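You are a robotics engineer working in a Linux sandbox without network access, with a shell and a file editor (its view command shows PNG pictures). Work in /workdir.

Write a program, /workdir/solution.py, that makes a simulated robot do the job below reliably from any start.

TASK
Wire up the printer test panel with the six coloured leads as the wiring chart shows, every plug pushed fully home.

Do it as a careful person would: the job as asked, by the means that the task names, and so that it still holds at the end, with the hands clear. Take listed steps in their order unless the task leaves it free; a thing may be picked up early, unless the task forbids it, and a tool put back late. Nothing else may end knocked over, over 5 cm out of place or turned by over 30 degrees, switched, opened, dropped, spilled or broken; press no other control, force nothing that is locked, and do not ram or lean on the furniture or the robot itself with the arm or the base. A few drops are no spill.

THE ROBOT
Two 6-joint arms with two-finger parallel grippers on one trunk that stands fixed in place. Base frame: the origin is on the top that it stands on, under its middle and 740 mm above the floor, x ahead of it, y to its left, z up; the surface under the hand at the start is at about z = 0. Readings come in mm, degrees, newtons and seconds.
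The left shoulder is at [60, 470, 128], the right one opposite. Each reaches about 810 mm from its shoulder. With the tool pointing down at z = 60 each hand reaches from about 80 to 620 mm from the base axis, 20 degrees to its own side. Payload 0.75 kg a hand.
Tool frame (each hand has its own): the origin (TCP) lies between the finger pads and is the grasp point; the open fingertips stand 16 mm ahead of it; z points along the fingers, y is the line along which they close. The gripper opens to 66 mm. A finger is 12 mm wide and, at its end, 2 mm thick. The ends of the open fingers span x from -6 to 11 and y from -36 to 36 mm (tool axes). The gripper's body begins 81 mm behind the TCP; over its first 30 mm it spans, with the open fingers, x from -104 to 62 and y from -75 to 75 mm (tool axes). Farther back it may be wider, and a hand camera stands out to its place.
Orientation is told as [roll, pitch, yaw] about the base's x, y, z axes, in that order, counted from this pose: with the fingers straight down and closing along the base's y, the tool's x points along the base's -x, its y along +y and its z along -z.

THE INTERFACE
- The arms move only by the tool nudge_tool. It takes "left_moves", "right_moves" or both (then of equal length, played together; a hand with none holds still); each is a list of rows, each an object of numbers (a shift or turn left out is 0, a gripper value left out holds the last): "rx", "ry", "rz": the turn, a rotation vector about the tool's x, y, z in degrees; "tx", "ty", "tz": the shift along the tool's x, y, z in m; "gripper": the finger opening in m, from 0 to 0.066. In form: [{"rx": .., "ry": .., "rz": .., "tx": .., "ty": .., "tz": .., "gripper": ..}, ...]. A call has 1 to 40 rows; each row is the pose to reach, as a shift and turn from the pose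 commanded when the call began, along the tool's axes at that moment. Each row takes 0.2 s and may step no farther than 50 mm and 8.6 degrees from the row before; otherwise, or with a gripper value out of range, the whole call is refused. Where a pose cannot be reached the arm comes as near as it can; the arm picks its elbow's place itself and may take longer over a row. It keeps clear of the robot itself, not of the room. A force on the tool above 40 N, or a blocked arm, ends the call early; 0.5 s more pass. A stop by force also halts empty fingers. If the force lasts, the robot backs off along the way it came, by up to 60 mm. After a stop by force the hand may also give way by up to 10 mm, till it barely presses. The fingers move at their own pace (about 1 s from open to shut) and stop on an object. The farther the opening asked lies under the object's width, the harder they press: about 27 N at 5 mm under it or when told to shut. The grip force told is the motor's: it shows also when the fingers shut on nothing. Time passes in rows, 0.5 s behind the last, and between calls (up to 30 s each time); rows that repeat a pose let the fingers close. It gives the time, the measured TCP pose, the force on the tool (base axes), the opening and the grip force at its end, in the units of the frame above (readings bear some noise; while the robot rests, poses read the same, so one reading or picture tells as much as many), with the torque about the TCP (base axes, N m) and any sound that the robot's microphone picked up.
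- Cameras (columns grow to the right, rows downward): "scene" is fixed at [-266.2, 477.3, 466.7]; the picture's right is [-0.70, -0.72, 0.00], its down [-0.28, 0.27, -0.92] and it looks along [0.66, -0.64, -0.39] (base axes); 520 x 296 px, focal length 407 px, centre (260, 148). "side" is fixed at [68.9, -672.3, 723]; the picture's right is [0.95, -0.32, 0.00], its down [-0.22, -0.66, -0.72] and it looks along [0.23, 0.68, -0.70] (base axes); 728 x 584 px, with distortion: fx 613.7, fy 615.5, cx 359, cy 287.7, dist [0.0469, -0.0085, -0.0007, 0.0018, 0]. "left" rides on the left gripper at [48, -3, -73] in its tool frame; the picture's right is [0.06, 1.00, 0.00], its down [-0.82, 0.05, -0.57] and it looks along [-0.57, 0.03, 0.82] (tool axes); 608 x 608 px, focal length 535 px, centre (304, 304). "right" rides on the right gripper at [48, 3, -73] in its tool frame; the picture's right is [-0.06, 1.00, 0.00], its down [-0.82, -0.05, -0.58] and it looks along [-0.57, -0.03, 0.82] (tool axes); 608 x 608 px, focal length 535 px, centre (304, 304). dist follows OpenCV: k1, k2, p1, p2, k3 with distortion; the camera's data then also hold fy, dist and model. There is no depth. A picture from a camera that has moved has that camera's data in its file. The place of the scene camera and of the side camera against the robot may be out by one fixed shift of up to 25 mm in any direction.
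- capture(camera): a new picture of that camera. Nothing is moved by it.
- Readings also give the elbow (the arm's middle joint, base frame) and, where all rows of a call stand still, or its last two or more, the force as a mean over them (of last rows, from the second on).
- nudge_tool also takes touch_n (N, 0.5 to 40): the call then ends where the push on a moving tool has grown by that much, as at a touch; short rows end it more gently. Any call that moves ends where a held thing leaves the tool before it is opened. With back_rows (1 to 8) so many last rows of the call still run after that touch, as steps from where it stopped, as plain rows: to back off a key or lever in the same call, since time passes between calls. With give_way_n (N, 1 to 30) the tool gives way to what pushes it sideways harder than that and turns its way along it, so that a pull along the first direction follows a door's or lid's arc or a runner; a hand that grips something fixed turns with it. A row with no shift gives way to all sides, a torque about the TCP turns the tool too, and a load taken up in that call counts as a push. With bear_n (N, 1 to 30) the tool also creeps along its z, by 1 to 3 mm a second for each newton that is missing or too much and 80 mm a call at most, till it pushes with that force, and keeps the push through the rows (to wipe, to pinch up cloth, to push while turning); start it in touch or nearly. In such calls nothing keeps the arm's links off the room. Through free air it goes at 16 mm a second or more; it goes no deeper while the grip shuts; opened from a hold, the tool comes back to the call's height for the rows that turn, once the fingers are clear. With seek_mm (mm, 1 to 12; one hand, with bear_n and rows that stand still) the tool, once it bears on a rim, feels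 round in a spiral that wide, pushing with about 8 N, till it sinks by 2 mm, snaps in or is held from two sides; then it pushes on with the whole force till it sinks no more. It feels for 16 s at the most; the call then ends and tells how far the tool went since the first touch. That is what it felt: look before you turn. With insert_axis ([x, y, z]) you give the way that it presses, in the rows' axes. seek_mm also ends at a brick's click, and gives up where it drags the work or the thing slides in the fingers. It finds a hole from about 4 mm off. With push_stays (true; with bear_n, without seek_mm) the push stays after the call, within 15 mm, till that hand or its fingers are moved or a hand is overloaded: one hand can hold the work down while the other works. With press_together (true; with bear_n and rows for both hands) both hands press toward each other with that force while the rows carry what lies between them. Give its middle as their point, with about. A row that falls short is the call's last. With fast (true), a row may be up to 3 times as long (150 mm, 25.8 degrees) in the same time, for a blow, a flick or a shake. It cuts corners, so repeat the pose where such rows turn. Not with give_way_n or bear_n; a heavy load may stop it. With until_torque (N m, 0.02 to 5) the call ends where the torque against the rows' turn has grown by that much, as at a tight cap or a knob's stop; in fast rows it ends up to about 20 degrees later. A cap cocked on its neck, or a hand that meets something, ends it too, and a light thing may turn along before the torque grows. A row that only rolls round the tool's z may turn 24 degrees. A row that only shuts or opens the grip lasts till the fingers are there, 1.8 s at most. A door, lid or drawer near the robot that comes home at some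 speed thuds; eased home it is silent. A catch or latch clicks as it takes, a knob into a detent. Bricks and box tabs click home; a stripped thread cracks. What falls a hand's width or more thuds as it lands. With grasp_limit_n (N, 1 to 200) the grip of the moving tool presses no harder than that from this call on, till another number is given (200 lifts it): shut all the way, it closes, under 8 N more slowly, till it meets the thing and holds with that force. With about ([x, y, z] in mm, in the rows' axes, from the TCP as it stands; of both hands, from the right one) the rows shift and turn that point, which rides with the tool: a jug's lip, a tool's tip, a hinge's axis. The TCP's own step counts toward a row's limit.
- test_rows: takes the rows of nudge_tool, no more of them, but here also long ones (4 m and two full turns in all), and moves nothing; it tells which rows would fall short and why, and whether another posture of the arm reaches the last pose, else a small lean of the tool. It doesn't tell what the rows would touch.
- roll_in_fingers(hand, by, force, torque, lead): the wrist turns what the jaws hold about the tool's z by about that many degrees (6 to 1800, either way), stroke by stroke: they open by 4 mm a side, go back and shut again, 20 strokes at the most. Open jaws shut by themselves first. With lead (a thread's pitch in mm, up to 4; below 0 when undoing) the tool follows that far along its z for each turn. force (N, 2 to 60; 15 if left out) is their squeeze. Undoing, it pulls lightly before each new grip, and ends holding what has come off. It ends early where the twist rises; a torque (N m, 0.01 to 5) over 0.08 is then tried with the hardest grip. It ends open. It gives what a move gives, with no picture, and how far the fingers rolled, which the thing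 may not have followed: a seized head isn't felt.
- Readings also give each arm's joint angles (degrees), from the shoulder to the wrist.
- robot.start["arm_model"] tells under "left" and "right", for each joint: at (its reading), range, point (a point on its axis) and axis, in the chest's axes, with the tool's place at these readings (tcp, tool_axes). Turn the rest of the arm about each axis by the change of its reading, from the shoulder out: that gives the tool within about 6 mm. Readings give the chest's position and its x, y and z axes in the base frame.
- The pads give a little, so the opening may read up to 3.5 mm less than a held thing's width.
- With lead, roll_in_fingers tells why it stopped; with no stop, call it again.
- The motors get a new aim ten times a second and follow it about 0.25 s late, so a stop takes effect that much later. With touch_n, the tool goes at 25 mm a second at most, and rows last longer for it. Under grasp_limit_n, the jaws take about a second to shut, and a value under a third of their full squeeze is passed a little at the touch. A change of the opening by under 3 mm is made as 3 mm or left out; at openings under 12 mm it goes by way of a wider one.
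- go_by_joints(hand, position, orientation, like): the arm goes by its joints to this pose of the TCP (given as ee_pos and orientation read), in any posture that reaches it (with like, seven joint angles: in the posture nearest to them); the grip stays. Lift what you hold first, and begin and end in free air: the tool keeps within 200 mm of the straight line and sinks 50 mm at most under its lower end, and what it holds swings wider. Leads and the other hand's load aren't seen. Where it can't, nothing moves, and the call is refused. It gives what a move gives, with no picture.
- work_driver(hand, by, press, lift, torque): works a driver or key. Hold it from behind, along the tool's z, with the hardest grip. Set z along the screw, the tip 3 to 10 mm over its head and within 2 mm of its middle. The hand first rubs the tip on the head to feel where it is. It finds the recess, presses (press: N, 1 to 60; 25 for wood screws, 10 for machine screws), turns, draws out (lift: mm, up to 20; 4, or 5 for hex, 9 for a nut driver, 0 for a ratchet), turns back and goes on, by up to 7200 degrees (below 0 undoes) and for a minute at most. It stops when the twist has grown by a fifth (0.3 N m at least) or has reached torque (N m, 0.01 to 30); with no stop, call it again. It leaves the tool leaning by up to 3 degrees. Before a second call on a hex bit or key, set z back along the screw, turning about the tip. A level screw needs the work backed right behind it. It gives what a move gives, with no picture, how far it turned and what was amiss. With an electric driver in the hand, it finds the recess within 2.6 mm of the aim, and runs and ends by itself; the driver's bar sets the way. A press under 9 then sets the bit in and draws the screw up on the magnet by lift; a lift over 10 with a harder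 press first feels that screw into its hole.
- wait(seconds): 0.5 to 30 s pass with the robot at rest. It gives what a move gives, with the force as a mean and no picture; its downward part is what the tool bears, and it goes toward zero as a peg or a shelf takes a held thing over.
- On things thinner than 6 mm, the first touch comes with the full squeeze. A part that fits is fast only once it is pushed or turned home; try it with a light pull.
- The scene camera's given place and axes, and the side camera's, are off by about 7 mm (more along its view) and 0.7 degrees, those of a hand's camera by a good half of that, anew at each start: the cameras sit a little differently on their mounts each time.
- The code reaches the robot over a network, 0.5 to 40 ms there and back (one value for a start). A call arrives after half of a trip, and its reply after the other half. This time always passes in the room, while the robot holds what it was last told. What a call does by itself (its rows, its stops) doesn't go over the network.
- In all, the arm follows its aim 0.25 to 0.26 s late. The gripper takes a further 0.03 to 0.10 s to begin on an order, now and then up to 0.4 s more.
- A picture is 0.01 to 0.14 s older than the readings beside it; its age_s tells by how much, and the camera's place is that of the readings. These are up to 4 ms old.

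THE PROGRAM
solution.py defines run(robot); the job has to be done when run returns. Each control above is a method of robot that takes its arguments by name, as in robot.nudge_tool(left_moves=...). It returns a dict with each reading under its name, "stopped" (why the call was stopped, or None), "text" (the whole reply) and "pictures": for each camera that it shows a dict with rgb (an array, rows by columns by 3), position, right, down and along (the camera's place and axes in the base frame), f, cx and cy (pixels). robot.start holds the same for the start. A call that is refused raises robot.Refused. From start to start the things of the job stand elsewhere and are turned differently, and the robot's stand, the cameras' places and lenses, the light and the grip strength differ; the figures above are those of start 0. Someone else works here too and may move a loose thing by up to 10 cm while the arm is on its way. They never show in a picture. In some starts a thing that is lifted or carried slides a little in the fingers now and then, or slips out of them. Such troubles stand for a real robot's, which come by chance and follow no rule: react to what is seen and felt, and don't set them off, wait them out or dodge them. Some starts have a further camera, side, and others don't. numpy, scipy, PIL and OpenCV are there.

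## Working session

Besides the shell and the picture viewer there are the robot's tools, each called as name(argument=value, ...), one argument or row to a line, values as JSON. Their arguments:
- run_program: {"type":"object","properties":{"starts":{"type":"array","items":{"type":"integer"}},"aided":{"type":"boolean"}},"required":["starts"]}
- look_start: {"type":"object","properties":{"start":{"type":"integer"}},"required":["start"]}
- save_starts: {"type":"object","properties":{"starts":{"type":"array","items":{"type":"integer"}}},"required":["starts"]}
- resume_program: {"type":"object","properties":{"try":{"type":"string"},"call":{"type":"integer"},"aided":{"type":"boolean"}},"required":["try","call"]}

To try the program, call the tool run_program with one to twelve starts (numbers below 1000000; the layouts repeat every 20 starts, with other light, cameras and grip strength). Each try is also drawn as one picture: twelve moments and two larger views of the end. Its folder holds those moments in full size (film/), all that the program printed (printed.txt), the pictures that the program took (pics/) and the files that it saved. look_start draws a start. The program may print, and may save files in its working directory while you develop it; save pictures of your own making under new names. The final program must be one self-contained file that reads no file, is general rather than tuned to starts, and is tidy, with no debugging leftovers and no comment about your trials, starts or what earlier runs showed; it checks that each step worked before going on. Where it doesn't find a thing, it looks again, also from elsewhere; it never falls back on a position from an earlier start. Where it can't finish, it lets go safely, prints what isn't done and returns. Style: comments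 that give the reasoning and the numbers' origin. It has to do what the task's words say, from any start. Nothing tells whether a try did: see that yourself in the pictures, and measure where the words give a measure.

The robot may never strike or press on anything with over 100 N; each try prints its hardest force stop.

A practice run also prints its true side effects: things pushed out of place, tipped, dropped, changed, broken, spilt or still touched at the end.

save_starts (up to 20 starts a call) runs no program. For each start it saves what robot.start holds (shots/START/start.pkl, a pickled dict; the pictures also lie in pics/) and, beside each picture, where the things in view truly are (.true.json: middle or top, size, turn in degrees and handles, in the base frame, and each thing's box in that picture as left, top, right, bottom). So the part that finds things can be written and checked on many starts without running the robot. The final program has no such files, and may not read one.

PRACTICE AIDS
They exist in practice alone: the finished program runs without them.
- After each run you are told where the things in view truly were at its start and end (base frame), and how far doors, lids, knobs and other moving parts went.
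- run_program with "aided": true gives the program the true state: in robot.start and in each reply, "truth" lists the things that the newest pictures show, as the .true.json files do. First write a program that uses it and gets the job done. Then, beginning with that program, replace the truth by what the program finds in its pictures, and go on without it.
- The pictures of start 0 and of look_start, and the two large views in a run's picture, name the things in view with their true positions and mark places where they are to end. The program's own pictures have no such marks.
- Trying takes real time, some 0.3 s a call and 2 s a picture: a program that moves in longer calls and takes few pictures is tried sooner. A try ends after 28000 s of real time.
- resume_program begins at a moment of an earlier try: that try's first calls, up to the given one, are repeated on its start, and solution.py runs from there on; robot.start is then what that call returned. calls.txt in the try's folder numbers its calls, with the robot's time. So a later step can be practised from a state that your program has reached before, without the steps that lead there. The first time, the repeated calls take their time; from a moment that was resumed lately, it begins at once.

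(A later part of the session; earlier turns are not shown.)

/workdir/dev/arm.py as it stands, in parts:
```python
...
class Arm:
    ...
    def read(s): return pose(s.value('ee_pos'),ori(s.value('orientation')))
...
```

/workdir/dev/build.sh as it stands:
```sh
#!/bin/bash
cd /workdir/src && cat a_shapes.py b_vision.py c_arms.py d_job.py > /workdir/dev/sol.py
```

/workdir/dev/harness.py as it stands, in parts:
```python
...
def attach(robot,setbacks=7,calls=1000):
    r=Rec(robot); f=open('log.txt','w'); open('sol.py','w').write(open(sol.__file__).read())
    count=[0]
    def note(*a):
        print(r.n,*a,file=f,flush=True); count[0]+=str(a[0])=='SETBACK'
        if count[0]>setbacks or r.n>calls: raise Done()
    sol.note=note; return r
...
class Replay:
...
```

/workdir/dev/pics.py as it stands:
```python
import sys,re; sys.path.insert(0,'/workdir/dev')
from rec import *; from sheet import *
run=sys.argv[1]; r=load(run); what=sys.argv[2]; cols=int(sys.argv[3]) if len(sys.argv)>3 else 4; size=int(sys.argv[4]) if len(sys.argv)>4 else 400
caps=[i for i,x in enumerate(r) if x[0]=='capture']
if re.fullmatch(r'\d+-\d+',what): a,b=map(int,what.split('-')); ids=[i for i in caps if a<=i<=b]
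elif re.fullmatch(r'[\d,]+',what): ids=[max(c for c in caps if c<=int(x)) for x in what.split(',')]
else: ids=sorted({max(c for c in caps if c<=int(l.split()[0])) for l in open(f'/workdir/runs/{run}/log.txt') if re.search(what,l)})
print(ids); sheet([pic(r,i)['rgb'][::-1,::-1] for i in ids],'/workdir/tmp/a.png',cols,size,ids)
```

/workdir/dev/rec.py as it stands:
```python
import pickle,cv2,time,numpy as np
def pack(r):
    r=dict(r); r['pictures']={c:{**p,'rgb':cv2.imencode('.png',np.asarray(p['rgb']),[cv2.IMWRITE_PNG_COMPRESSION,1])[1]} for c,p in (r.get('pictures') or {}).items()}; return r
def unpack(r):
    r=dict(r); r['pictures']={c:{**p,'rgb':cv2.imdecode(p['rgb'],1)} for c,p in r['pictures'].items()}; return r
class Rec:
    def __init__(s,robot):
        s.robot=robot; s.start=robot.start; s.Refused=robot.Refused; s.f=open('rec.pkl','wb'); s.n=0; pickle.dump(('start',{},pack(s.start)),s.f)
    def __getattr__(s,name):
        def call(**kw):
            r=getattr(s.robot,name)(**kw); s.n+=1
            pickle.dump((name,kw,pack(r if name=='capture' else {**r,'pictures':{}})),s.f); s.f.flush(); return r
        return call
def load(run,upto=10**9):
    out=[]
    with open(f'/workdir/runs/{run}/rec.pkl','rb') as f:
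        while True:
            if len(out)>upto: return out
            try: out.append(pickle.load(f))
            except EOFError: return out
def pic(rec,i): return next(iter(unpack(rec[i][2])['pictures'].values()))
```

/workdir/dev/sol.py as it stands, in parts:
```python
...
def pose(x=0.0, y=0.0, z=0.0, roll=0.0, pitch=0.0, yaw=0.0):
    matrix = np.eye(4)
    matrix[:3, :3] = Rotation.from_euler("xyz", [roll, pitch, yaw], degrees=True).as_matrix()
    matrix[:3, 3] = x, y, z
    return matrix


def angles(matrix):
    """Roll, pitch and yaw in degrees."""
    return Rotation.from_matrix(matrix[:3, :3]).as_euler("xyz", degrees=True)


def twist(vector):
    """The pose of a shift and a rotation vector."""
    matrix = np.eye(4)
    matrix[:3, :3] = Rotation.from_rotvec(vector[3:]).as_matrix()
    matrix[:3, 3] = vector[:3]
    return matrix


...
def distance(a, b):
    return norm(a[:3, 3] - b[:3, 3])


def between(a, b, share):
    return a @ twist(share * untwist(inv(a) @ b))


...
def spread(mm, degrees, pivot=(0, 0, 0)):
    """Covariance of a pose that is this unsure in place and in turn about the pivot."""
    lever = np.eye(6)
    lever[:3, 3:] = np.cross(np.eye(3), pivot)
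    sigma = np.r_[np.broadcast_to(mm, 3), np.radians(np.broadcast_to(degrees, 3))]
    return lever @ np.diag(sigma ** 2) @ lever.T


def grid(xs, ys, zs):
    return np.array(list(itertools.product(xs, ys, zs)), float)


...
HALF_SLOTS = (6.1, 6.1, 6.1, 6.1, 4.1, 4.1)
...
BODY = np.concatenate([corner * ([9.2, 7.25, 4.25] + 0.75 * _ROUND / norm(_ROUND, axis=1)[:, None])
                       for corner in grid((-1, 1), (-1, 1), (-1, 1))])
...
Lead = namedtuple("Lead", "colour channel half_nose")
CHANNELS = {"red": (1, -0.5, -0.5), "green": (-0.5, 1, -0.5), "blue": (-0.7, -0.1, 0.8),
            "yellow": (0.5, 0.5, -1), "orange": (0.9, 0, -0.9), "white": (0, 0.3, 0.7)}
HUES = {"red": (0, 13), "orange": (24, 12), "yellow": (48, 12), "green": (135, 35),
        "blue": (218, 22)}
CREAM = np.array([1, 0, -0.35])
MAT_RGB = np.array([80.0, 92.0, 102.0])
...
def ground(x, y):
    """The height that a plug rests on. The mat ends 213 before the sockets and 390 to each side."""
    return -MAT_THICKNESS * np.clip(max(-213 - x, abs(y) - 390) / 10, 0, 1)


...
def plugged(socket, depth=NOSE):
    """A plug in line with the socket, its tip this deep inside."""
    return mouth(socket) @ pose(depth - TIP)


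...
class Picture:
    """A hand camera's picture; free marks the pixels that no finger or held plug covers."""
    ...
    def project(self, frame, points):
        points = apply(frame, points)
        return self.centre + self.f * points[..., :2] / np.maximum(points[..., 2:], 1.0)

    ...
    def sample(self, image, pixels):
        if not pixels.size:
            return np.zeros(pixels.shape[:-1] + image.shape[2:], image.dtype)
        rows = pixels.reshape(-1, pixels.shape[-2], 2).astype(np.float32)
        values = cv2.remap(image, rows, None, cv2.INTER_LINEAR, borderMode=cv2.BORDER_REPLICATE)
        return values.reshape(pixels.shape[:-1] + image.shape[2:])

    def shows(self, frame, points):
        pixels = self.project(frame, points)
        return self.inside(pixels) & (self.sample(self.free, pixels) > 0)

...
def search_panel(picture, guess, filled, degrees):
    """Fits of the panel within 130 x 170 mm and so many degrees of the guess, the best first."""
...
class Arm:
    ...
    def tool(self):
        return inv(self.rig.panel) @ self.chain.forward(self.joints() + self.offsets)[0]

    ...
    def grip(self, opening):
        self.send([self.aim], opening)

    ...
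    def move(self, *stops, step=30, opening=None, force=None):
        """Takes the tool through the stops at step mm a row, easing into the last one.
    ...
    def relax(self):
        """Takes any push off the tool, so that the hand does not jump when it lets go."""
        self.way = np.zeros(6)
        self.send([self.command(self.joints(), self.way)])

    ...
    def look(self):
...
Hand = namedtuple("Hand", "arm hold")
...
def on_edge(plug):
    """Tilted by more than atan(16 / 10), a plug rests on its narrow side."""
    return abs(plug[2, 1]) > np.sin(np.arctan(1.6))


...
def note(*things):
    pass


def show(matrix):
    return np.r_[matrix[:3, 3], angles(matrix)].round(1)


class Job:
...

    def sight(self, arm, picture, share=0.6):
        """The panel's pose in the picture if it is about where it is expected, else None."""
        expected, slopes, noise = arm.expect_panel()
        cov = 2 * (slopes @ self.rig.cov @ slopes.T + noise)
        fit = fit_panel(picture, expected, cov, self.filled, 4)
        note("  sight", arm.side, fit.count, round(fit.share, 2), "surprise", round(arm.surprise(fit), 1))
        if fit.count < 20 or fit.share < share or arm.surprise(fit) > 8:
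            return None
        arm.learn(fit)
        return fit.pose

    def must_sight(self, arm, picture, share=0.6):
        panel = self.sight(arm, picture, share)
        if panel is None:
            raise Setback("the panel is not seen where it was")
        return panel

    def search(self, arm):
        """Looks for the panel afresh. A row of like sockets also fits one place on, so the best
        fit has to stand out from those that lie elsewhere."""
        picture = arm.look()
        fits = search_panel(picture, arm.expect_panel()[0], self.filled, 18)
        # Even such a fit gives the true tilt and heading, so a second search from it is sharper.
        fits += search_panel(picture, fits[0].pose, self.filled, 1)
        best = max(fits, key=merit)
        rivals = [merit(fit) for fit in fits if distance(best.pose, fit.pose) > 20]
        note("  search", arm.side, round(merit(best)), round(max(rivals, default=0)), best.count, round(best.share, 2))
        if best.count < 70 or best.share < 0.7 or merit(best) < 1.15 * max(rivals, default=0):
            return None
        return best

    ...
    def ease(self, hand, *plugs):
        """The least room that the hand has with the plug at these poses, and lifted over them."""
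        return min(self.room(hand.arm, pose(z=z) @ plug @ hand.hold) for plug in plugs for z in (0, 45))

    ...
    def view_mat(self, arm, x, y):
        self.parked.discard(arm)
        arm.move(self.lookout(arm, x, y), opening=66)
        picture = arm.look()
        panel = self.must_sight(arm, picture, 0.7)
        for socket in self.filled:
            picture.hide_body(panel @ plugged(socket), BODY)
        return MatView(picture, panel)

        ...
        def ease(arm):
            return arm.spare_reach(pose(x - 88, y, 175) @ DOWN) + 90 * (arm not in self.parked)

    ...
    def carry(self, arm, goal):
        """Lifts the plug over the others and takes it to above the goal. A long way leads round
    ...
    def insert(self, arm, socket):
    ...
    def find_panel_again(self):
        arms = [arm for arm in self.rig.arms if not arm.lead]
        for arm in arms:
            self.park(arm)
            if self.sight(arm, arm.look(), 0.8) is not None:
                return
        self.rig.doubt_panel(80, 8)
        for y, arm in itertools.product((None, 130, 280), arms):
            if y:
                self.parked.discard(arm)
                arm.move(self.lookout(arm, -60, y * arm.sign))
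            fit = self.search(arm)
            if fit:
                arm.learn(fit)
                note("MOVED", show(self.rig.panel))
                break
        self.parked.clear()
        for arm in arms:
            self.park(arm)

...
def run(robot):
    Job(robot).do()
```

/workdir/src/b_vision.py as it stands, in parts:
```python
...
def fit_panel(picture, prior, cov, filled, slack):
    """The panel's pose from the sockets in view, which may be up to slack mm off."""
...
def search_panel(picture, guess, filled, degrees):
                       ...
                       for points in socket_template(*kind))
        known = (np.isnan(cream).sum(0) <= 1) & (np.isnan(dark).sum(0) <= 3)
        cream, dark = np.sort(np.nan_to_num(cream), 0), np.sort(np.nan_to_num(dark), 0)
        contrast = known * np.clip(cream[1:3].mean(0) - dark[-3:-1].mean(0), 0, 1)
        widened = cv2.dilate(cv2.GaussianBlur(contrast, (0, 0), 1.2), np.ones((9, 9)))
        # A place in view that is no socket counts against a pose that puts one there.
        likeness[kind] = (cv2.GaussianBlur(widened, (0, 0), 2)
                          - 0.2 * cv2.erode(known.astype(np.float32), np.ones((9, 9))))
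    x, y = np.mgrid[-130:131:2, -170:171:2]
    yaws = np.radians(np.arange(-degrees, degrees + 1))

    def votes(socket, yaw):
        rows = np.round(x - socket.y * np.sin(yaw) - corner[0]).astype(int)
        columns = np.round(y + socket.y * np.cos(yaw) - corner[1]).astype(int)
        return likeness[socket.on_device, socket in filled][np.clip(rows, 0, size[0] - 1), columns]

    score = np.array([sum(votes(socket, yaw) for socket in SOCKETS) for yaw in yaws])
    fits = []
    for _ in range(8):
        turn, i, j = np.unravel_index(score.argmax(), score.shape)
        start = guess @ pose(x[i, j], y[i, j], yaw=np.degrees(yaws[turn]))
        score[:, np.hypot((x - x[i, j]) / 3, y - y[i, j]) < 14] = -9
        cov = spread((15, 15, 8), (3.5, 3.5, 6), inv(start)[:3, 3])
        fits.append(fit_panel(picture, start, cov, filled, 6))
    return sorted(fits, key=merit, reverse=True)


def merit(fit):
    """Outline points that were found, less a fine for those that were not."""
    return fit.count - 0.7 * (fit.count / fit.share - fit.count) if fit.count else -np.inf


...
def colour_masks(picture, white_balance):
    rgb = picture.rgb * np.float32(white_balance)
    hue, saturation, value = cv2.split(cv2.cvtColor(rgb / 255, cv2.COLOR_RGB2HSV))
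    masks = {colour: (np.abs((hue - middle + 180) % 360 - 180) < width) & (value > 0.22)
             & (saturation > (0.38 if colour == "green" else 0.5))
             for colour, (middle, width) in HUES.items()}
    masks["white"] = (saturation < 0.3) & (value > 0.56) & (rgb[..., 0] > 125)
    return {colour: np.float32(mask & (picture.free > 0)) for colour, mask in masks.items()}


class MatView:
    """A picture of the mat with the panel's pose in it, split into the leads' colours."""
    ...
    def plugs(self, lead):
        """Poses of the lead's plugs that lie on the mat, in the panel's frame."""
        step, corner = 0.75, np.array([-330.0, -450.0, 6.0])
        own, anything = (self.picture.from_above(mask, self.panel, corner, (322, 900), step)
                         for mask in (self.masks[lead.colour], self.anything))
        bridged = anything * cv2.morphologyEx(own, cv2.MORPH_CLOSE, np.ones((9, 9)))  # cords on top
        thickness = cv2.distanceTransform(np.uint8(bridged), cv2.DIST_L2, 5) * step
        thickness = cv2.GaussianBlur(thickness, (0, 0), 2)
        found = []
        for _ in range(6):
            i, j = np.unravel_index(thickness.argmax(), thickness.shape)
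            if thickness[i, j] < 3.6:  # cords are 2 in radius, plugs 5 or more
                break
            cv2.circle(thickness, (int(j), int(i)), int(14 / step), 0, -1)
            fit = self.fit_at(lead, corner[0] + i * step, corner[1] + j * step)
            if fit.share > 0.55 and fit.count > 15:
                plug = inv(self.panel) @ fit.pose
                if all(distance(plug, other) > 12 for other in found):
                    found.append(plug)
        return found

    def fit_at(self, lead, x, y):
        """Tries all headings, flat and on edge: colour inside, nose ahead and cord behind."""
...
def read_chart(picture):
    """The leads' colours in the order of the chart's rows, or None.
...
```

View /workdir/tmp/a.png

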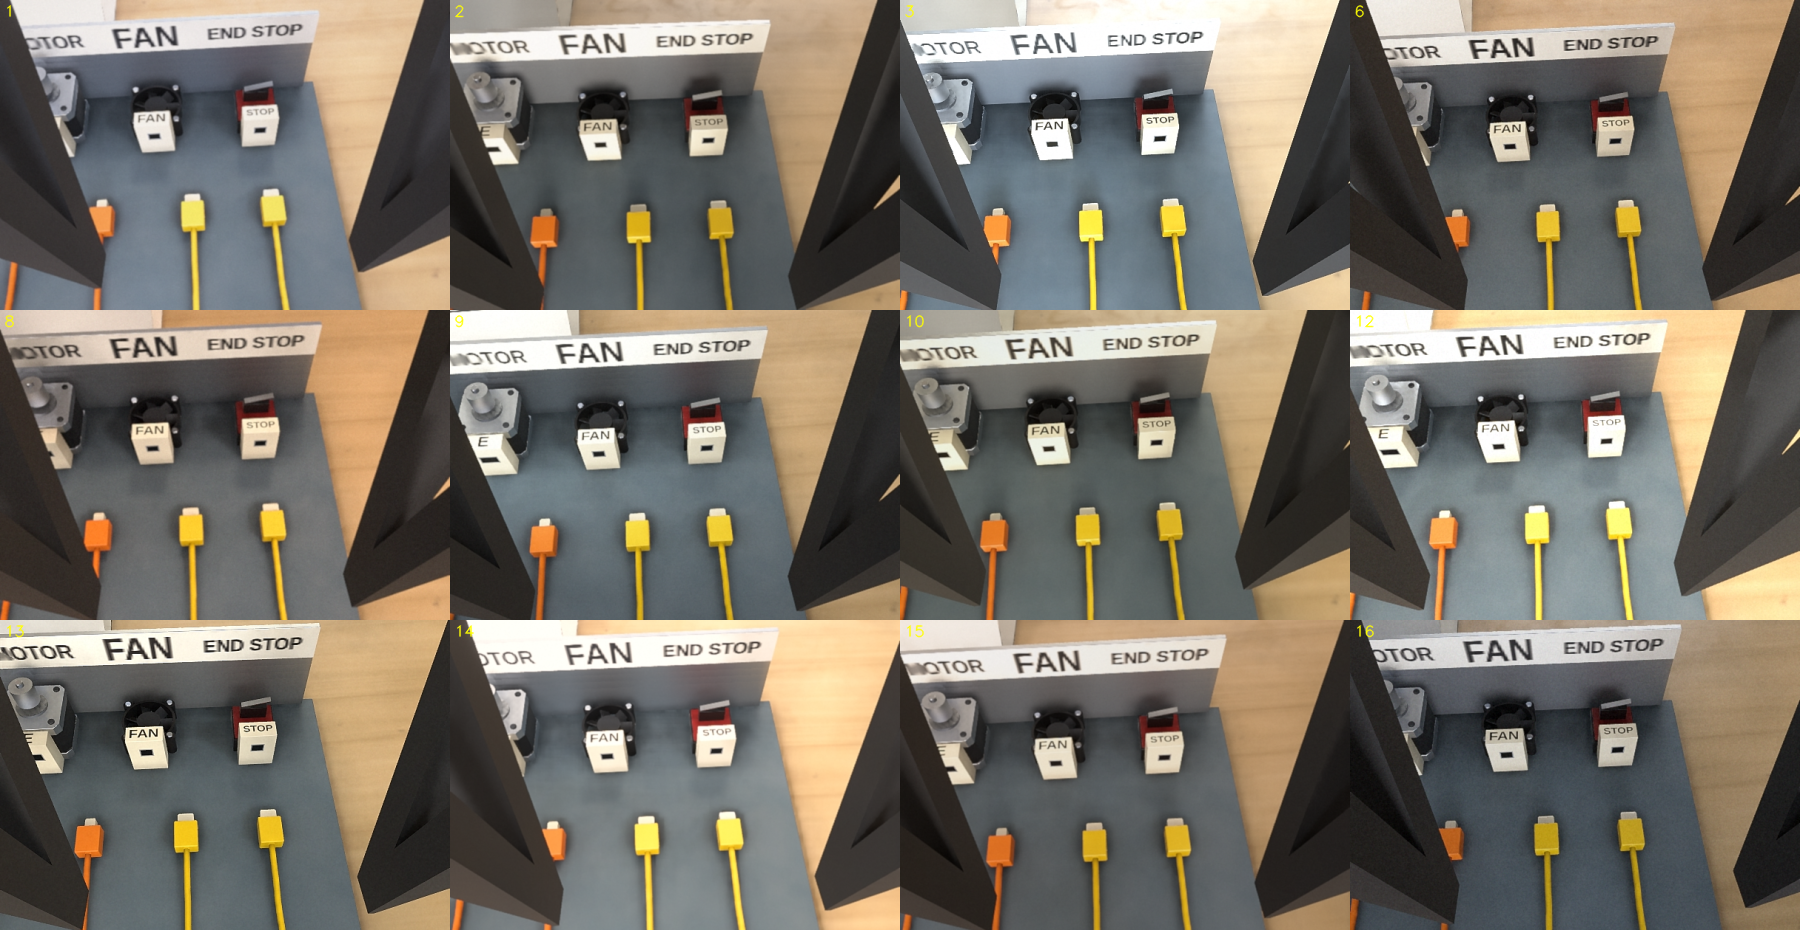

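```bash
cd /workdir/dev; cat > /tmp/t9.py <<'E'
import sys,pickle; sys.path.insert(0,'/workdir/dev')
import harness, sol, startup, numpy as np, io, contextlib
from sol import *
ks=[int(a) for a in sys.argv[1:]]
for k in ks:
    rp=harness.Replay(f'016_start{k}'); views=[]; searches=[]
    rv=sol.Job.view_mat
    def vm(self,arm,x,y):
        v=rv(self,arm,x,y); views.append((next(iter(rp.rec[rp.n][2]['pictures'].values())),np.packbits(v.picture.free),v.panel)); return v
    sol.Job.view_mat=vm
    rs=sol.search_panel
    def sp(picture,guess,filled,deg):
        if deg>1: searches.append((rp.n,next(iter(rp.rec[rp.n][2]['pictures'].values())),np.packbits(picture.free),guess))
        return rs(picture,guess,filled,deg)
    sol.search_panel=sp
    harness.attach=lambda r:r
    with contextlib.redirect_stdout(io.StringIO()):
        try: startup.run(rp)
        except harness.Done: pass
    sol.Job.view_mat=rv; sol.search_panel=rs
    pickle.dump((views,searches),open(f'/workdir/tmp/su_{k}.pkl','wb'))
E
time (python3 /tmp/t9.py 1 2 3 6 8 12 & python3 /tmp/t9.py 9 10 13 14 15 16; wait)
cat > /tmp/t10.py <<'E'
import sys,pickle,glob,cv2; sys.path.insert(0,'/workdir/dev')
import sol, numpy as np; from sol import *
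Y=dict(blue=(339,281),red=(215,157),green=(91,33),white=(-33,-91),orange=(-157,-215),yellow=(-281,-339))
def P(d,free):
    p=Picture({**d,'rgb':cv2.imdecode(d['rgb'],1)}); p.free=np.unpackbits(free).reshape(608,608); return p
for f in sorted(glob.glob('/workdir/tmp/su_*.pkl'),key=lambda f:int(f.split('_')[-1][:-4])):
    out={}; mats=[]
    for d,free,panel in pickle.load(open(f,'rb'))[0]:
        p=P(d,free)
        pts=grid(np.arange(-210,-10,5),np.arange(-360,360,5),(0,)); pts=pts[p.shows(panel,pts)]
        mat=np.median(p.sample(p.rgb,p.project(panel,pts)),0); mats.append(mat)
        for c,ys in Y.items():
            for y in ys:
                q=grid((-66,-61,-56),(y-4,y,y+4),(10,))
                if p.shows(panel,q).all():
                    rgb=np.median(p.sample(p.rgb,p.project(panel,q)),0)*MAT_RGB/mat
                    out.setdefault(c,[]).append(cv2.cvtColor(np.float32(rgb/255)[None,None],cv2.COLOR_RGB2HSV)[0,0])
    print(f.split('_')[-1][:-4].rjust(2),np.round(mats[0]).astype(int),np.round(mats[-1]).astype(int),*[f"{c[0]} {np.median(v,0)[0]:3.0f} {np.median(v,0)[1]:.2f} {np.median(v,0)[2]:.2f}|" for c,v in sorted(out.items())])
E
python3 /tmp/t10.py; python3 pics.py 016_start12 18,22,31,48 4 450
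```

```text
 1 [116 127 137] [129 145 162] b 215 0.64 0.63| g 137 0.60 0.52| o  27 0.78 0.78| r   0 0.68 0.66| w 189 0.04 0.83| y  58 0.54 0.66|
 2 [85 92 92] [104 122 127] b 218 0.73 0.73| g 135 0.62 0.54| o  26 0.82 0.78| r   1 0.74 0.69| w 211 0.09 0.87| y  49 0.85 0.78|
 3 [113 129 138] [101 114 123] b 218 0.73 0.72| g 137 0.62 0.54| o  28 0.78 0.74| r   1 0.73 0.69| w 214 0.06 0.85| y  53 0.74 0.71|
 6 [ 95 102 102] [ 93 102 108] b 219 0.74 0.75| g 135 0.62 0.54| o  28 0.82 0.77| r   1 0.73 0.71| w 211 0.10 0.88| y  51 0.77 0.77|
 8 [107 108 105] [85 91 97] b 218 0.75 0.75| g 135 0.62 0.53| o  29 0.80 0.76| r   1 0.74 0.68| w 203 0.11 0.87| y  55 0.74 0.75|
 9 [ 89  98 101] [114 126 137] b 218 0.70 0.73| g 135 0.59 0.55| o  28 0.77 0.92| r   1 0.70 0.69| w 213 0.06 0.92| y  52 0.73 0.87|
10 [ 92 100  96] [103 111 111] b 219 0.72 0.75| g 135 0.59 0.54| o  28 0.81 0.77| r   2 0.73 0.71| w 213 0.10 0.86| y  51 0.81 0.76|
12 [139 151 151] [125 133 134] b 216 0.70 0.68| g 136 0.61 0.52| o  32 0.63 0.61| r   1 0.68 0.63| w 217 0.13 0.75| y  67 0.47 0.61|
13 [ 93 102 103] [ 91  98 102] b 219 0.73 0.75| g 135 0.61 0.55| o  27 0.82 0.79| r   1 0.73 0.69| w 210 0.07 0.86| y  50 0.86 0.82|
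14 [127 135 135] [117 130 132] b 218 0.71 0.73| g 137 0.59 0.52| o  27 0.79 0.79| r   1 0.67 0.63| w 216 0.08 0.88| y  65 0.55 0.66|
15 [87 92 92] [120 122 123] b 219 0.71 0.72| g 135 0.59 0.55| o  27 0.81 0.78| r   2 0.71 0.67| w 208 0.09 0.86| y  50 0.82 0.79|
16 [70 79 85] [102 115 126] b 218 0.72 0.73| g 135 0.59 0.54| o  25 0.81 0.80| r   1 0.71 0.70| w 217 0.06 0.90| y  49 0.84 0.85|
[18, 22, 31, 48]
real	0m47.561s
user	1m20.747s
sys	0m4.860s
```

View /workdir/tmp/a.png

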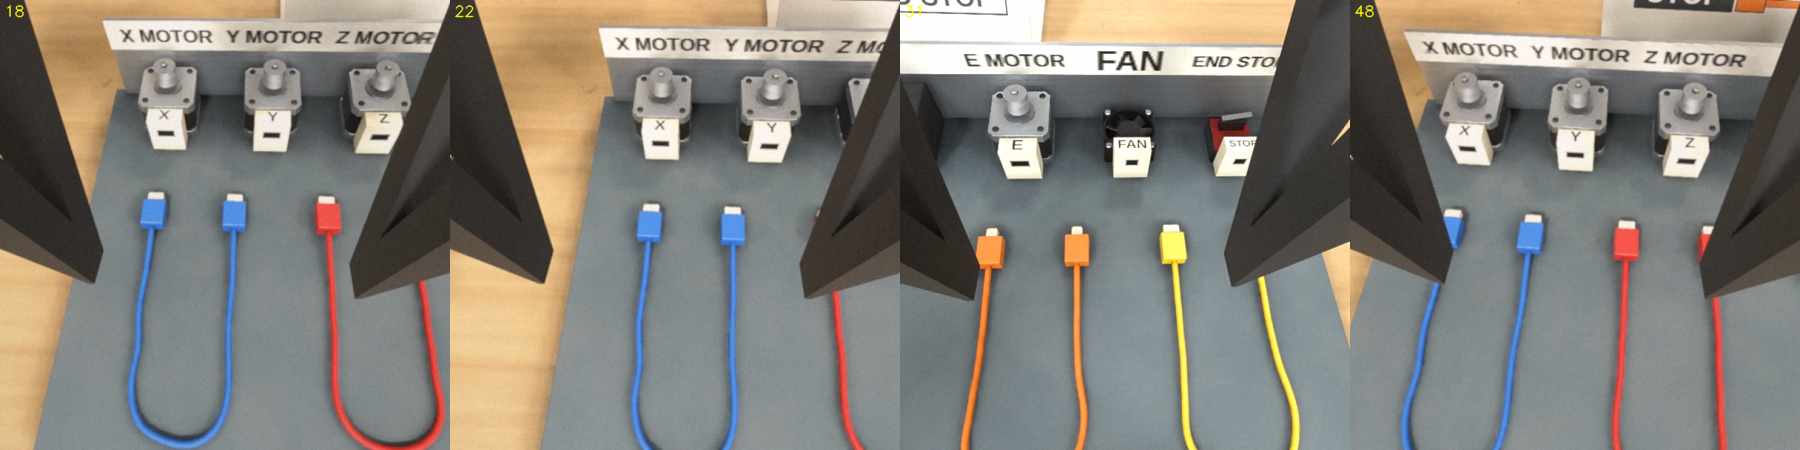

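```bash
cd /workdir/dev; cat > /tmp/t11.py <<'E'
import sys,pickle,glob,cv2; sys.path.insert(0,'/workdir/dev')
import sol, numpy as np; from sol import *
np.set_printoptions(precision=1,suppress=True,linewidth=220)
def P(d,free):
    p=Picture({**d,'rgb':cv2.imdecode(d['rgb'],1)}); p.free=np.unpackbits(free).reshape(608,608); return p
real=sol.fit_panel
def fp(picture,start,*a):
    f=real(picture,start,*a); print('    start',show(inv(G)@start)[[0,1,5]],'->',show(inv(G)@f.pose),'eye',inv(f.pose)[:3,3],f.count,round(f.share,2)); return f
sol.fit_panel=fp
for n,d,free,G in pickle.load(open('/workdir/tmp/su_12.pkl','rb'))[1]:
    if n in (18,31,48):
        print(n,'eye by guess',inv(G)[:3,3]); search_panel(P(d,free),G,set(),18)
E
python3 /tmp/t11.py
```

```text
18 eye by guess [-186.8  226.   257.2]
    start [ 24. -50.   3.] -> [ 33.6 -49.3   3.2  -0.6   1.1   5.9] eye [-196.   293.7  253.4] 118 0.47
    start [-18. -46.  -7.] -> [-15.  -46.3  -5.5   2.4  -0.7  -5.7] eye [-194.7  264.9  254.2] 73 0.31
    start [ 68. -46.  12.] -> [ 65.  -45.6   4.9   0.1  -0.9  12.1] eye [-185.3  318.8  254.7] 87 0.34
    start [-12.  28.  -6.] -> [-30.3  34.1   1.8  -2.4  -0.1 -11.8] eye [-191.8  145.2  262.1] 70 0.27
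    start [  50. -128.    7.] -> [  49.6 -128.1   13.7   -2.6   -0.1    7.5] eye [-187.9  370.6  260.6] 58 0.35
    start [   6. -130.   -1.] -> [ -10.7 -128.4    8.4   -0.6   -0.5   -3.5] eye [-195.5  340.4  253.9] 34 0.22
    start [-50. -36. -16.] -> [-40.1 -41.    1.3  -0.4   0.1 -14.3] eye [-208.3  220.9  257.1] 68 0.29
    start [ -38. -124.   -9.] -> [ -40.6 -123.6   -2.6    0.3   -0.9  -10.3] eye [-202.1  319.2  261.5] 64 0.42
31 eye by guess [-185.1 -232.   258. ]
    start [-22.   8.   1.] -> [-39.4   3.6  11.    2.2   0.6   4.8] eye [-167.1 -213.   254. ] 115 0.51
    start [26.  6. -9.] -> [ 6.9  5.6 13.2  3.  -0.1 -5.5] eye [-168.3 -241.7  258. ] 95 0.43
    start [-8. 86. -2.] -> [-18.7  85.8   8.5   1.8   1.4  -0.8] eye [-167.9 -312.3  255.5] 156 0.97
    start [-56.  -2.  10.] -> [-53.5   0.9   9.3   1.1  -1.1   9.2] eye [-162.1 -203.9  256.1] 99 0.41
    start [ 34.  82. -10.] -> [ 36.5  80.5   9.5   0.8  -2.4 -11. ] eye [-147.5 -345.2  260.2] 80 0.43
    start [-50.  84.   6.] -> [-65.7  79.7  12.7   1.3  -1.7   8.9] eye [-158.9 -284.   256.4] 86 0.53
    start [ 70.  74. -16.] -> [ 85.1  69.5  -9.6  -0.5   1.1 -18.4] eye [-166.5 -373.4  261.5] 56 0.25
    start [ 56.  -4. -17.] -> [ 54.6  -4.9 -18.2  -2.2   2.8 -16.6] eye [-178.3 -296.4  256.4] 58 0.26
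48 eye by guess [-186.2  227.5  256.4]
    start [ -6. -16.   1.] -> [ -2.2 -15.8   9.8  -2.    1.4   2.5] eye [-179.1  242.3  251.1] 118 0.46
    start [ 36. -12.   9.] -> [ 43.5 -11.4   0.   -0.4  -1.8  10.2] eye [-175.9  273.9  263.8] 93 0.37
    start [-44. -10.  -8.] -> [-39.2 -12.5   7.   -1.2  -0.2  -6.1] eye [-170.8  217.4  254.9] 114 0.45
    start [-10. -96.  -0.] -> [ 11.3 -94.5  21.8  -1.9  -0.    6.3] eye [-160.9  333.7  246. ] 78 0.45
    start [-52. -92.  -8.] -> [-61.2 -89.2   3.3   0.3   0.4  -9. ] eye [-174.5  294.4  250.6] 94 0.55
    start [ 36. -92.   9.] -> [ 33.4 -91.1   8.5  -0.5  -2.3   9.4] eye [-154.7  348.   257.2] 87 0.51
    start [76. -6. 17.] -> [66.6 -7.3  0.2  0.1 -0.3 14.7] eye [-183.6  291.6  256.6] 86 0.34
    start [ 76. -86.  15.] -> [ 76.8 -83.1   4.4  -1.2   0.9  16.1] eye [-170.5  366.   257.2] 55 0.32
```

```bash
cd /workdir/src && python3 - <<'E'
def sub(text, old, new):
    assert text.count(old)==1, (text.count(old), old)
    return text.replace(old,new)
b=open('b_vision.py').read()
b=sub(b,'''    x, y = np.mgrid[-130:131:2, -170:171:2]
    yaws = np.radians(np.arange(-degrees, degrees + 1))

    def votes(socket, yaw):
        rows = np.round(x - socket.y * np.sin(yaw) - corner[0]).astype(int)
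        columns = np.round(y + socket.y * np.cos(yaw) - corner[1]).astype(int)
''','''    x, y = np.mgrid[-130:131:2, -170:171:2]
    yaws = np.radians(np.arange(-degrees, degrees + 1))
    pivot = np.clip(inv(guess)[1, 3], -300, 300)  # turned about the sockets in view, they stay put

    def votes(socket, yaw):
        rows = np.round(x - (socket.y - pivot) * np.sin(yaw) - corner[0]).astype(int)
        columns = np.round(y + pivot + (socket.y - pivot) * np.cos(yaw) - corner[1]).astype(int)
''')
b=sub(b,'''    for _ in range(8):
        turn, i, j = np.unravel_index(score.argmax(), score.shape)
        start = guess @ pose(x[i, j], y[i, j], yaw=np.degrees(yaws[turn]))
        score[:, np.hypot((x - x[i, j]) / 3, y - y[i, j]) < 14] = -9
        cov = spread((15, 15, 8), (3.5, 3.5, 6), inv(start)[:3, 3])
        fits.append(fit_panel(picture, start, cov, filled, 6))
''','''    for _ in range(6):
        turn, i, j = np.unravel_index(score.argmax(), score.shape)
        start = guess @ pose(x[i, j], y[i, j] + pivot, yaw=np.degrees(yaws[turn])) @ pose(y=-pivot)
        score[:, np.hypot((x - x[i, j]) / 3, y - y[i, j]) < 14] = -9
        cov = spread((15, 15, 8), (3.5, 3.5, 6), inv(start)[:3, 3])
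        # Seen from above, a block's front and top merge, which leaves x open by about 10.
        best = max((fit_panel(picture, start @ pose(shift), cov, filled, 6) for shift in (-10, -3, 4)),
                   key=merit)
        fits.append(fit_panel(picture, best.pose, cov, filled, 6))
''')
open('b_vision.py','w').write(b)
E
bash ../dev/build.sh; cd ../dev; cat > /tmp/t12.py <<'E'
import sys,pickle,glob,cv2,time; sys.path.insert(0,'/workdir/dev')
import sol, numpy as np; from sol import *
def P(d,free):
    p=Picture({**d,'rgb':cv2.imdecode(d['rgb'],1)}); p.free=np.unpackbits(free).reshape(608,608); return p
rng=np.random.default_rng(0)
for k in sys.argv[1:]:
  out=[]; t=time.time()
  for n,d,free,G in pickle.load(open(f'/workdir/tmp/su_{k}.pkl','rb'))[1][:14]:
    p=P(d,free); G=G@twist(np.r_[rng.normal(0,1,3)*(25,25,4),np.radians(rng.normal(0,1,3)*(1,1,3))])
    fits=search_panel(p,G,set(),18); fits+=search_panel(p,fits[0].pose,set(),1)
    best=max(fits,key=merit); riv=max([merit(f) for f in fits if distance(best.pose,f.pose)>20],default=0)
    out.append(f"{best.count}/{best.share:.2f}/{riv/merit(best):.1f}@{inv(best.pose)[1,3]:.0f}")
  print(k,*out,'%.1fs'%((time.time()-t)/len(out)))
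E
python3 /tmp/t12.py 1 2 3 6 12 & python3 /tmp/t12.py 8 9 10 13 14 15 16; wait
```

```text
1 245/0.98/0.7@278 269/1.00/0.3@114 307/1.00/0.7@78 237/1.00/0.6@-221 248/1.00/0.3@-114 302/1.00/0.7@-8 1.0s
2 197/0.98/0.6@279 310/0.98/0.4@111 330/0.99/0.6@75 225/0.99/0.6@-227 264/0.98/0.3@-117 302/0.99/0.7@-11 1.0s
3 247/0.99/0.7@275 277/0.99/0.2@114 325/0.99/0.6@76 236/0.99/0.6@-233 279/0.98/0.3@-114 311/1.00/0.7@-6 1.1s
6 262/0.99/0.7@282 307/0.99/0.3@116 347/1.00/0.6@78 237/1.00/0.6@-223 256/0.99/0.3@-114 298/1.00/0.7@-3 1.0s
12 231/0.99/0.6@277 222/1.00/0.6@195 169/1.00/0.6@308 205/1.00/0.6@196 305/1.00/0.7@77 228/1.00/0.5@166 219/1.00/0.7@-230 391/1.00/0.5@-56 253/1.00/0.7@235 269/1.00/0.3@115 306/1.00/0.7@79 212/1.00/0.7@-229 384/1.00/0.5@-59 253/1.00/0.7@235 1.1s
8 256/0.99/0.7@271 327/1.00/0.4@111 344/1.00/0.6@73 239/1.00/0.6@-230 269/0.99/0.3@-115 308/1.00/0.7@-8 1.0s
9 248/0.99/0.6@271 301/1.00/0.3@119 326/1.00/0.6@79 246/1.00/0.5@-230 272/1.00/0.3@-117 311/1.00/0.7@-11 1.0s
10 250/0.98/0.7@288 277/1.00/0.3@115 309/1.00/0.7@77 252/1.00/0.5@166 246/0.99/0.4@-242 258/0.98/0.4@-117 311/1.00/0.7@-10 1.0s
13 247/0.99/0.7@272 143/0.52/0.3@86 303/1.00/0.7@79 243/1.00/0.6@-236 287/0.98/0.3@-114 317/1.00/0.7@-7 1.0s
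14 255/0.99/0.7@269 342/0.99/0.4@111 373/0.99/0.6@73 244/1.00/0.6@-219 272/1.00/0.3@-111 318/1.00/0.7@-1 1.1s
15 205/1.00/0.6@183 304/1.00/0.5@68 313/1.00/0.8@11 250/1.00/0.5@171 247/1.00/0.5@-227 294/0.99/0.3@-117 312/1.00/0.7@-44 1.1s
16 248/0.98/0.6@227 292/1.00/0.3@117 309/1.00/0.7@42 246/0.98/0.6@-223 316/0.99/0.3@-111 346/0.98/0.7@-3 1.1s
```

```bash
cd /workdir/src && python3 - <<'E'
def sub(text, old, new):
    assert text.count(old)==1, (text.count(old), old)
    return text.replace(old,new)
a=open('a_shapes.py').read()
a=sub(a,'''HUES = {"red": (0, 13), "orange": (24, 12), "yellow": (48, 12), "green": (135, 35),
        "blue": (218, 22)}
''','''# Each colour's range of hues and least saturation. Strong light clips the red of a yellow or
# orange plug, which makes it paler and greener.
HUES = {"red": (-13, 13, 0.5), "orange": (13, 41, 0.48), "yellow": (41, 95, 0.33),
        "green": (105, 170, 0.38), "blue": (196, 240, 0.5)}
''')
open('a_shapes.py','w').write(a)
b=open('b_vision.py').read()
b=sub(b,'''    masks = {colour: (np.abs((hue - middle + 180) % 360 - 180) < width) & (value > 0.22)
             & (saturation > (0.38 if colour == "green" else 0.5))
             for colour, (middle, width) in HUES.items()}
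    masks["white"] = (saturation < 0.3) & (value > 0.56) & (rgb[..., 0] > 125)
''','''    masks = {colour: ((hue - low) % 360 < high - low) & (saturation > least) & (value > 0.22)
             for colour, (low, high, least) in HUES.items()}
    masks["white"] = (saturation < 0.3) & (value > 0.56) & (rgb[..., 0] > 125)
''')
b=sub(b,'''        found = []
        for _ in range(6):
            i, j = np.unravel_index(thickness.argmax(), thickness.shape)
            if thickness[i, j] < 3.6:  # cords are 2 in radius, plugs 5 or more
                break
            cv2.circle(thickness, (int(j), int(i)), int(14 / step), 0, -1)
            fit = self.fit_at(lead, corner[0] + i * step, corner[1] + j * step)
''','''        x, y = np.indices(thickness.shape) * step + corner[:2, None, None]
        # Cords are 2 in radius, plugs 5 or more. The mat comes first: the table may share a colour.
        rank = np.float32((thickness > 3.6) * (thickness + 100 * (ground(x, y) == 0)))
        found = []
        for _ in range(8):
            i, j = np.unravel_index(rank.argmax(), rank.shape)
            if not rank[i, j]:
                break
            cv2.circle(rank, (int(j), int(i)), int(14 / step), 0, -1)
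            fit = self.fit_at(lead, x[i, j], y[i, j])
''')
open('b_vision.py','w').write(b)
a=open('a_shapes.py').read()
a=sub(a,"np.clip(max(-213 - x, abs(y) - 390) / 10, 0, 1)","np.clip(np.maximum(-213 - x, abs(y) - 390) / 10, 0, 1)")
open('a_shapes.py','w').write(a)
d=open('d_job.py').read()
d=sub(d,"def sight(self, arm, picture, share=0.6):","def sight(self, arm, picture, share=0.7):")
d=sub(d,"def must_sight(self, arm, picture, share=0.6):","def must_sight(self, arm, picture, share=0.7):")
d=sub(d,"self.must_sight(arm, picture, 0.7)","self.must_sight(arm, picture, 0.8)")
d=sub(d,"best.share < 0.7 or","best.share < 0.85 or")
d=sub(d,"self.sight(arm, arm.look(), 0.8)","self.sight(arm, arm.look(), 0.85)")
open('d_job.py','w').write(d)
E
bash ../dev/build.sh; cd ../dev; cat > /tmp/t13.py <<'E'
import sys,pickle,glob,cv2,time; sys.path.insert(0,'/workdir/dev')
import sol, numpy as np; from sol import *; from rec import *
def P(d,free,gain=1):
    rgb=cv2.imdecode(d['rgb'],1).astype(np.float32)
    p=Picture({**d,'rgb':np.clip(rgb*gain,0,255)}); p.free=np.unpackbits(free).reshape(608,608); return p
Y=dict(red=(215,157),green=(91,33),blue=(339,281),yellow=(-281,-339),white=(-33,-91),orange=(-157,-215))
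leads=[Lead(c,CHANNELS[c],h-0.6) for c,h in zip(Y,HALF_SLOTS)]
for k in sys.argv[1:]:
  line=[]
  for gain in (1,1.2,0.6):
    miss=[];false=[];n=0
    for d,free,panel in pickle.load(open(f'/workdir/tmp/su_{k}.pkl','rb'))[0]:
        v=MatView(P(d,free,gain),panel)
        for l in leads:
            F=v.plugs(l); T=[pose(-61.5,y,5) for y in Y[l.colour]]
            for t in T:
                if v.picture.shows(panel@t,BODY*1.2).all():
                    n+=1
                    if not any(distance(t,f)<3 and abs(angles(f)[2])<5 and not on_edge(f) for f in F): miss.append(l.colour)
            false+=[(l.colour,show(f).tolist()) for f in F if min(distance(t,f) for t in T)>5]
    line.append(f'{gain}: {n} miss {miss} false {false}')
  r=load(f'016_start{k}'); n=[int(l.split()[0]) for l in open(f'/workdir/runs/016_start{k}/log.txt') if 'votes' in l][0]
  v=[]; sol.note=lambda *a: v.append(a[1]); d=pic(r,n)
  print(k,*line,[read_chart(Picture({**d,'rgb':np.clip(d['rgb']*g,0,255)}))==tuple(Y) for g in (1,1.25,0.6)],v)
E
python3 /tmp/t13.py 1 2 3 6 8 12 & python3 /tmp/t13.py 9 10 13 14 15 16; wait
```

```text
9 1: 11 miss [] false [] 1.2: 11 miss [] false [] 0.6: 11 miss [] false [] [True, True, True] [51, 52, 51]
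10 1: 10 miss [] false [] 1.2: 10 miss [] false [] 0.6: 10 miss [] false [] [True, True, True] [48, 49, 48]
13 1: 10 miss [] false [] 1.2: 10 miss [] false [] 0.6: 10 miss [] false [] [True, True, True] [49, 48, 49]
14 1: 9 miss [] false [] 1.2: 9 miss [] false [] 0.6: 9 miss [] false [] [True, True, True] [49, 49, 49]
15 1: 10 miss [] false [] 1.2: 10 miss [] false [] 0.6: 10 miss [] false [] [True, True, True] [48, 21, 48]
16 1: 10 miss [] false [] 1.2: 10 miss [] false [] 0.6: 10 miss [] false [] [True, True, True] [45, 45, 45]
1 1: 10 miss [] false [] 1.2: 10 miss [] false [] 0.6: 10 miss [] false [] [True, True, True] [47, 47, 47]
2 1: 10 miss [] false [] 1.2: 10 miss [] false [] 0.6: 10 miss [] false [] [True, True, True] [52, 52, 52]
3 1: 10 miss [] false [] 1.2: 10 miss [] false [] 0.6: 10 miss [] false [] [True, True, True] [46, 50, 46]
6 1: 9 miss [] false [] 1.2: 9 miss [] false [] 0.6: 9 miss [] false [] [True, True, True] [42, 42, 42]
8 1: 10 miss [] false [] 1.2: 10 miss [] false [] 0.6: 10 miss [] false [] [True, True, True] [53, 55, 53]
12 1: 11 miss [] false [] 1.2: 11 miss ['orange'] false [('yellow', [-62.2, -157.1, 5.2, -0.8, -1.3, 0.4])] 0.6: 11 miss [] false [] [True, True, True] [51, 51, 51]
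```

```bash
cd /workdir/src && python3 - <<'E'
def sub(text, old, new):
    assert text.count(old)==1, (text.count(old), old)
    return text.replace(old,new)
a=open('a_shapes.py').read()
a=sub(a,'''# Each colour's range of hues and least saturation. Strong light clips the red of a yellow or
# orange plug, which makes it paler and greener.
''','''# Each colour's range of hues and least saturation; in strong light yellow goes pale and greenish.
''')
open('a_shapes.py','w').write(a)
b=open('b_vision.py').read()
b=sub(b,'''    masks = {colour: ((hue - low)''','''    hue -= 6 * (picture.rgb[..., 0] > 250)  # where red is clipped, orange would pass for yellow
    masks = {colour: ((hue - low)''')
open('b_vision.py','w').write(b)
E
bash ../dev/build.sh; cd ../dev; python3 /tmp/t13.py 3 9 12 | cut -c1-200
cat > faults.py <<'E'
import sys,os; sys.path.insert(0,'/workdir/dev')
import harness, sol, numpy as np
from sol import *
def run(robot):
    rng=np.random.default_rng(int(os.getcwd().split('start')[-1]))
    r=harness.attach(robot,setbacks=22,calls=1500); hit=set()
    fetch,push=Job.fetch,Job.push_home
    def drop(arm): arm.grip(30); arm.grip(0)
    def bad_fetch(self,socket):
        arm=fetch(self,socket)
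        if socket in hit or rng.random()>0.5: return arm
        hit.add(socket); kind=rng.choice(['lift','way','socket','edge','turn'])
        sol.note('FAULT',socket.name,kind); here=arm.tool()@arm.held; H=inv(arm.held)
        if kind=='lift': arm.move(pose(z=40)@arm.tool(),step=15); drop(arm)
        if kind=='way':
            arm.move(pose(z=40)@arm.tool(),step=15); arm.move(between(pose(z=40)@here,pose(-70,socket.y,48),rng.uniform(.3,.8))@pose(pitch=rng.uniform(-10,10))@H,step=20); drop(arm)
        if kind=='socket':
            self.carry(arm,plugged(socket,-32)); arm.move(pose(z=rng.uniform(0,15))@plugged(socket,-rng.uniform(12,25))@H,step=7); drop(arm)
        if kind=='edge':
            up=pose(min(-100,here[0,3]),here[1,3],75); arm.move(pose(z=50)@arm.tool(),up@H,step=15)
            arm.move(up@pose(z=-18,roll=-arm.sign*80)@H,step=10); drop(arm); arm.move(pose(z=20)@arm.tool(),pose(z=20)@up@H)
        if kind=='turn':
            to=pose(-160,here[1,3],5,yaw=arm.sign*100)
            if self.ease(Hand(arm,H),to)>10:
                self.carry(arm,to); arm.move(pose(z=8)@to@H,step=10); arm.relax(); arm.grip(24); arm.move(pose(z=45)@to@H,opening=24); arm.grip(0)
                arm.move(pose(z=60)@pose(*to[:3,3])@H)
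        return arm
    def weak_push(self,arm,socket,fix,line):
        if (socket,1) not in hit and rng.random()<0.15:
            hit.add((socket,1)); sol.note('FAULT',socket.name,'weak')
            arm.move(pose(3)@line,step=2,force=(5,0,0)); self.filled.add(socket); arm.origin=arm.tool(); return
        push(self,arm,socket,fix,line)
    Job.fetch,Job.push_home=bad_fetch,weak_push
    try: sol.run(r)
    except harness.Done: print('CUT OFF by the harness')
E
cp faults.py ../solution.py; cat > sum.sh <<'E'
cd /workdir/runs; for r in $1*; do echo "== $r $(tail -1 $r/log.txt | cut -d' ' -f1)"; grep -E "SETBACK|MOVED|FERRY|TOPPLE|FAULT" $r/log.txt | cut -c1-${2:-110}; grep SEATED $r/log.txt | awk '{printf "%s ", $(NF-3)}'; echo; done
E
rm -rf ../runs/009_start4 ../runs/013_start4
```

```text
3 1: 10 miss [] false [] 1.2: 10 miss [] false [] 0.6: 10 miss [] false [] [True, True, True] [46, 50, 46]
9 1: 11 miss [] false [] 1.2: 11 miss [] false [] 0.6: 11 miss [] false [] [True, True, True] [51, 52, 51]
12 1: 11 miss [] false [] 1.2: 11 miss [] false [] 0.6: 11 miss [] false [] [True, True, True] [51, 51, 51]
```

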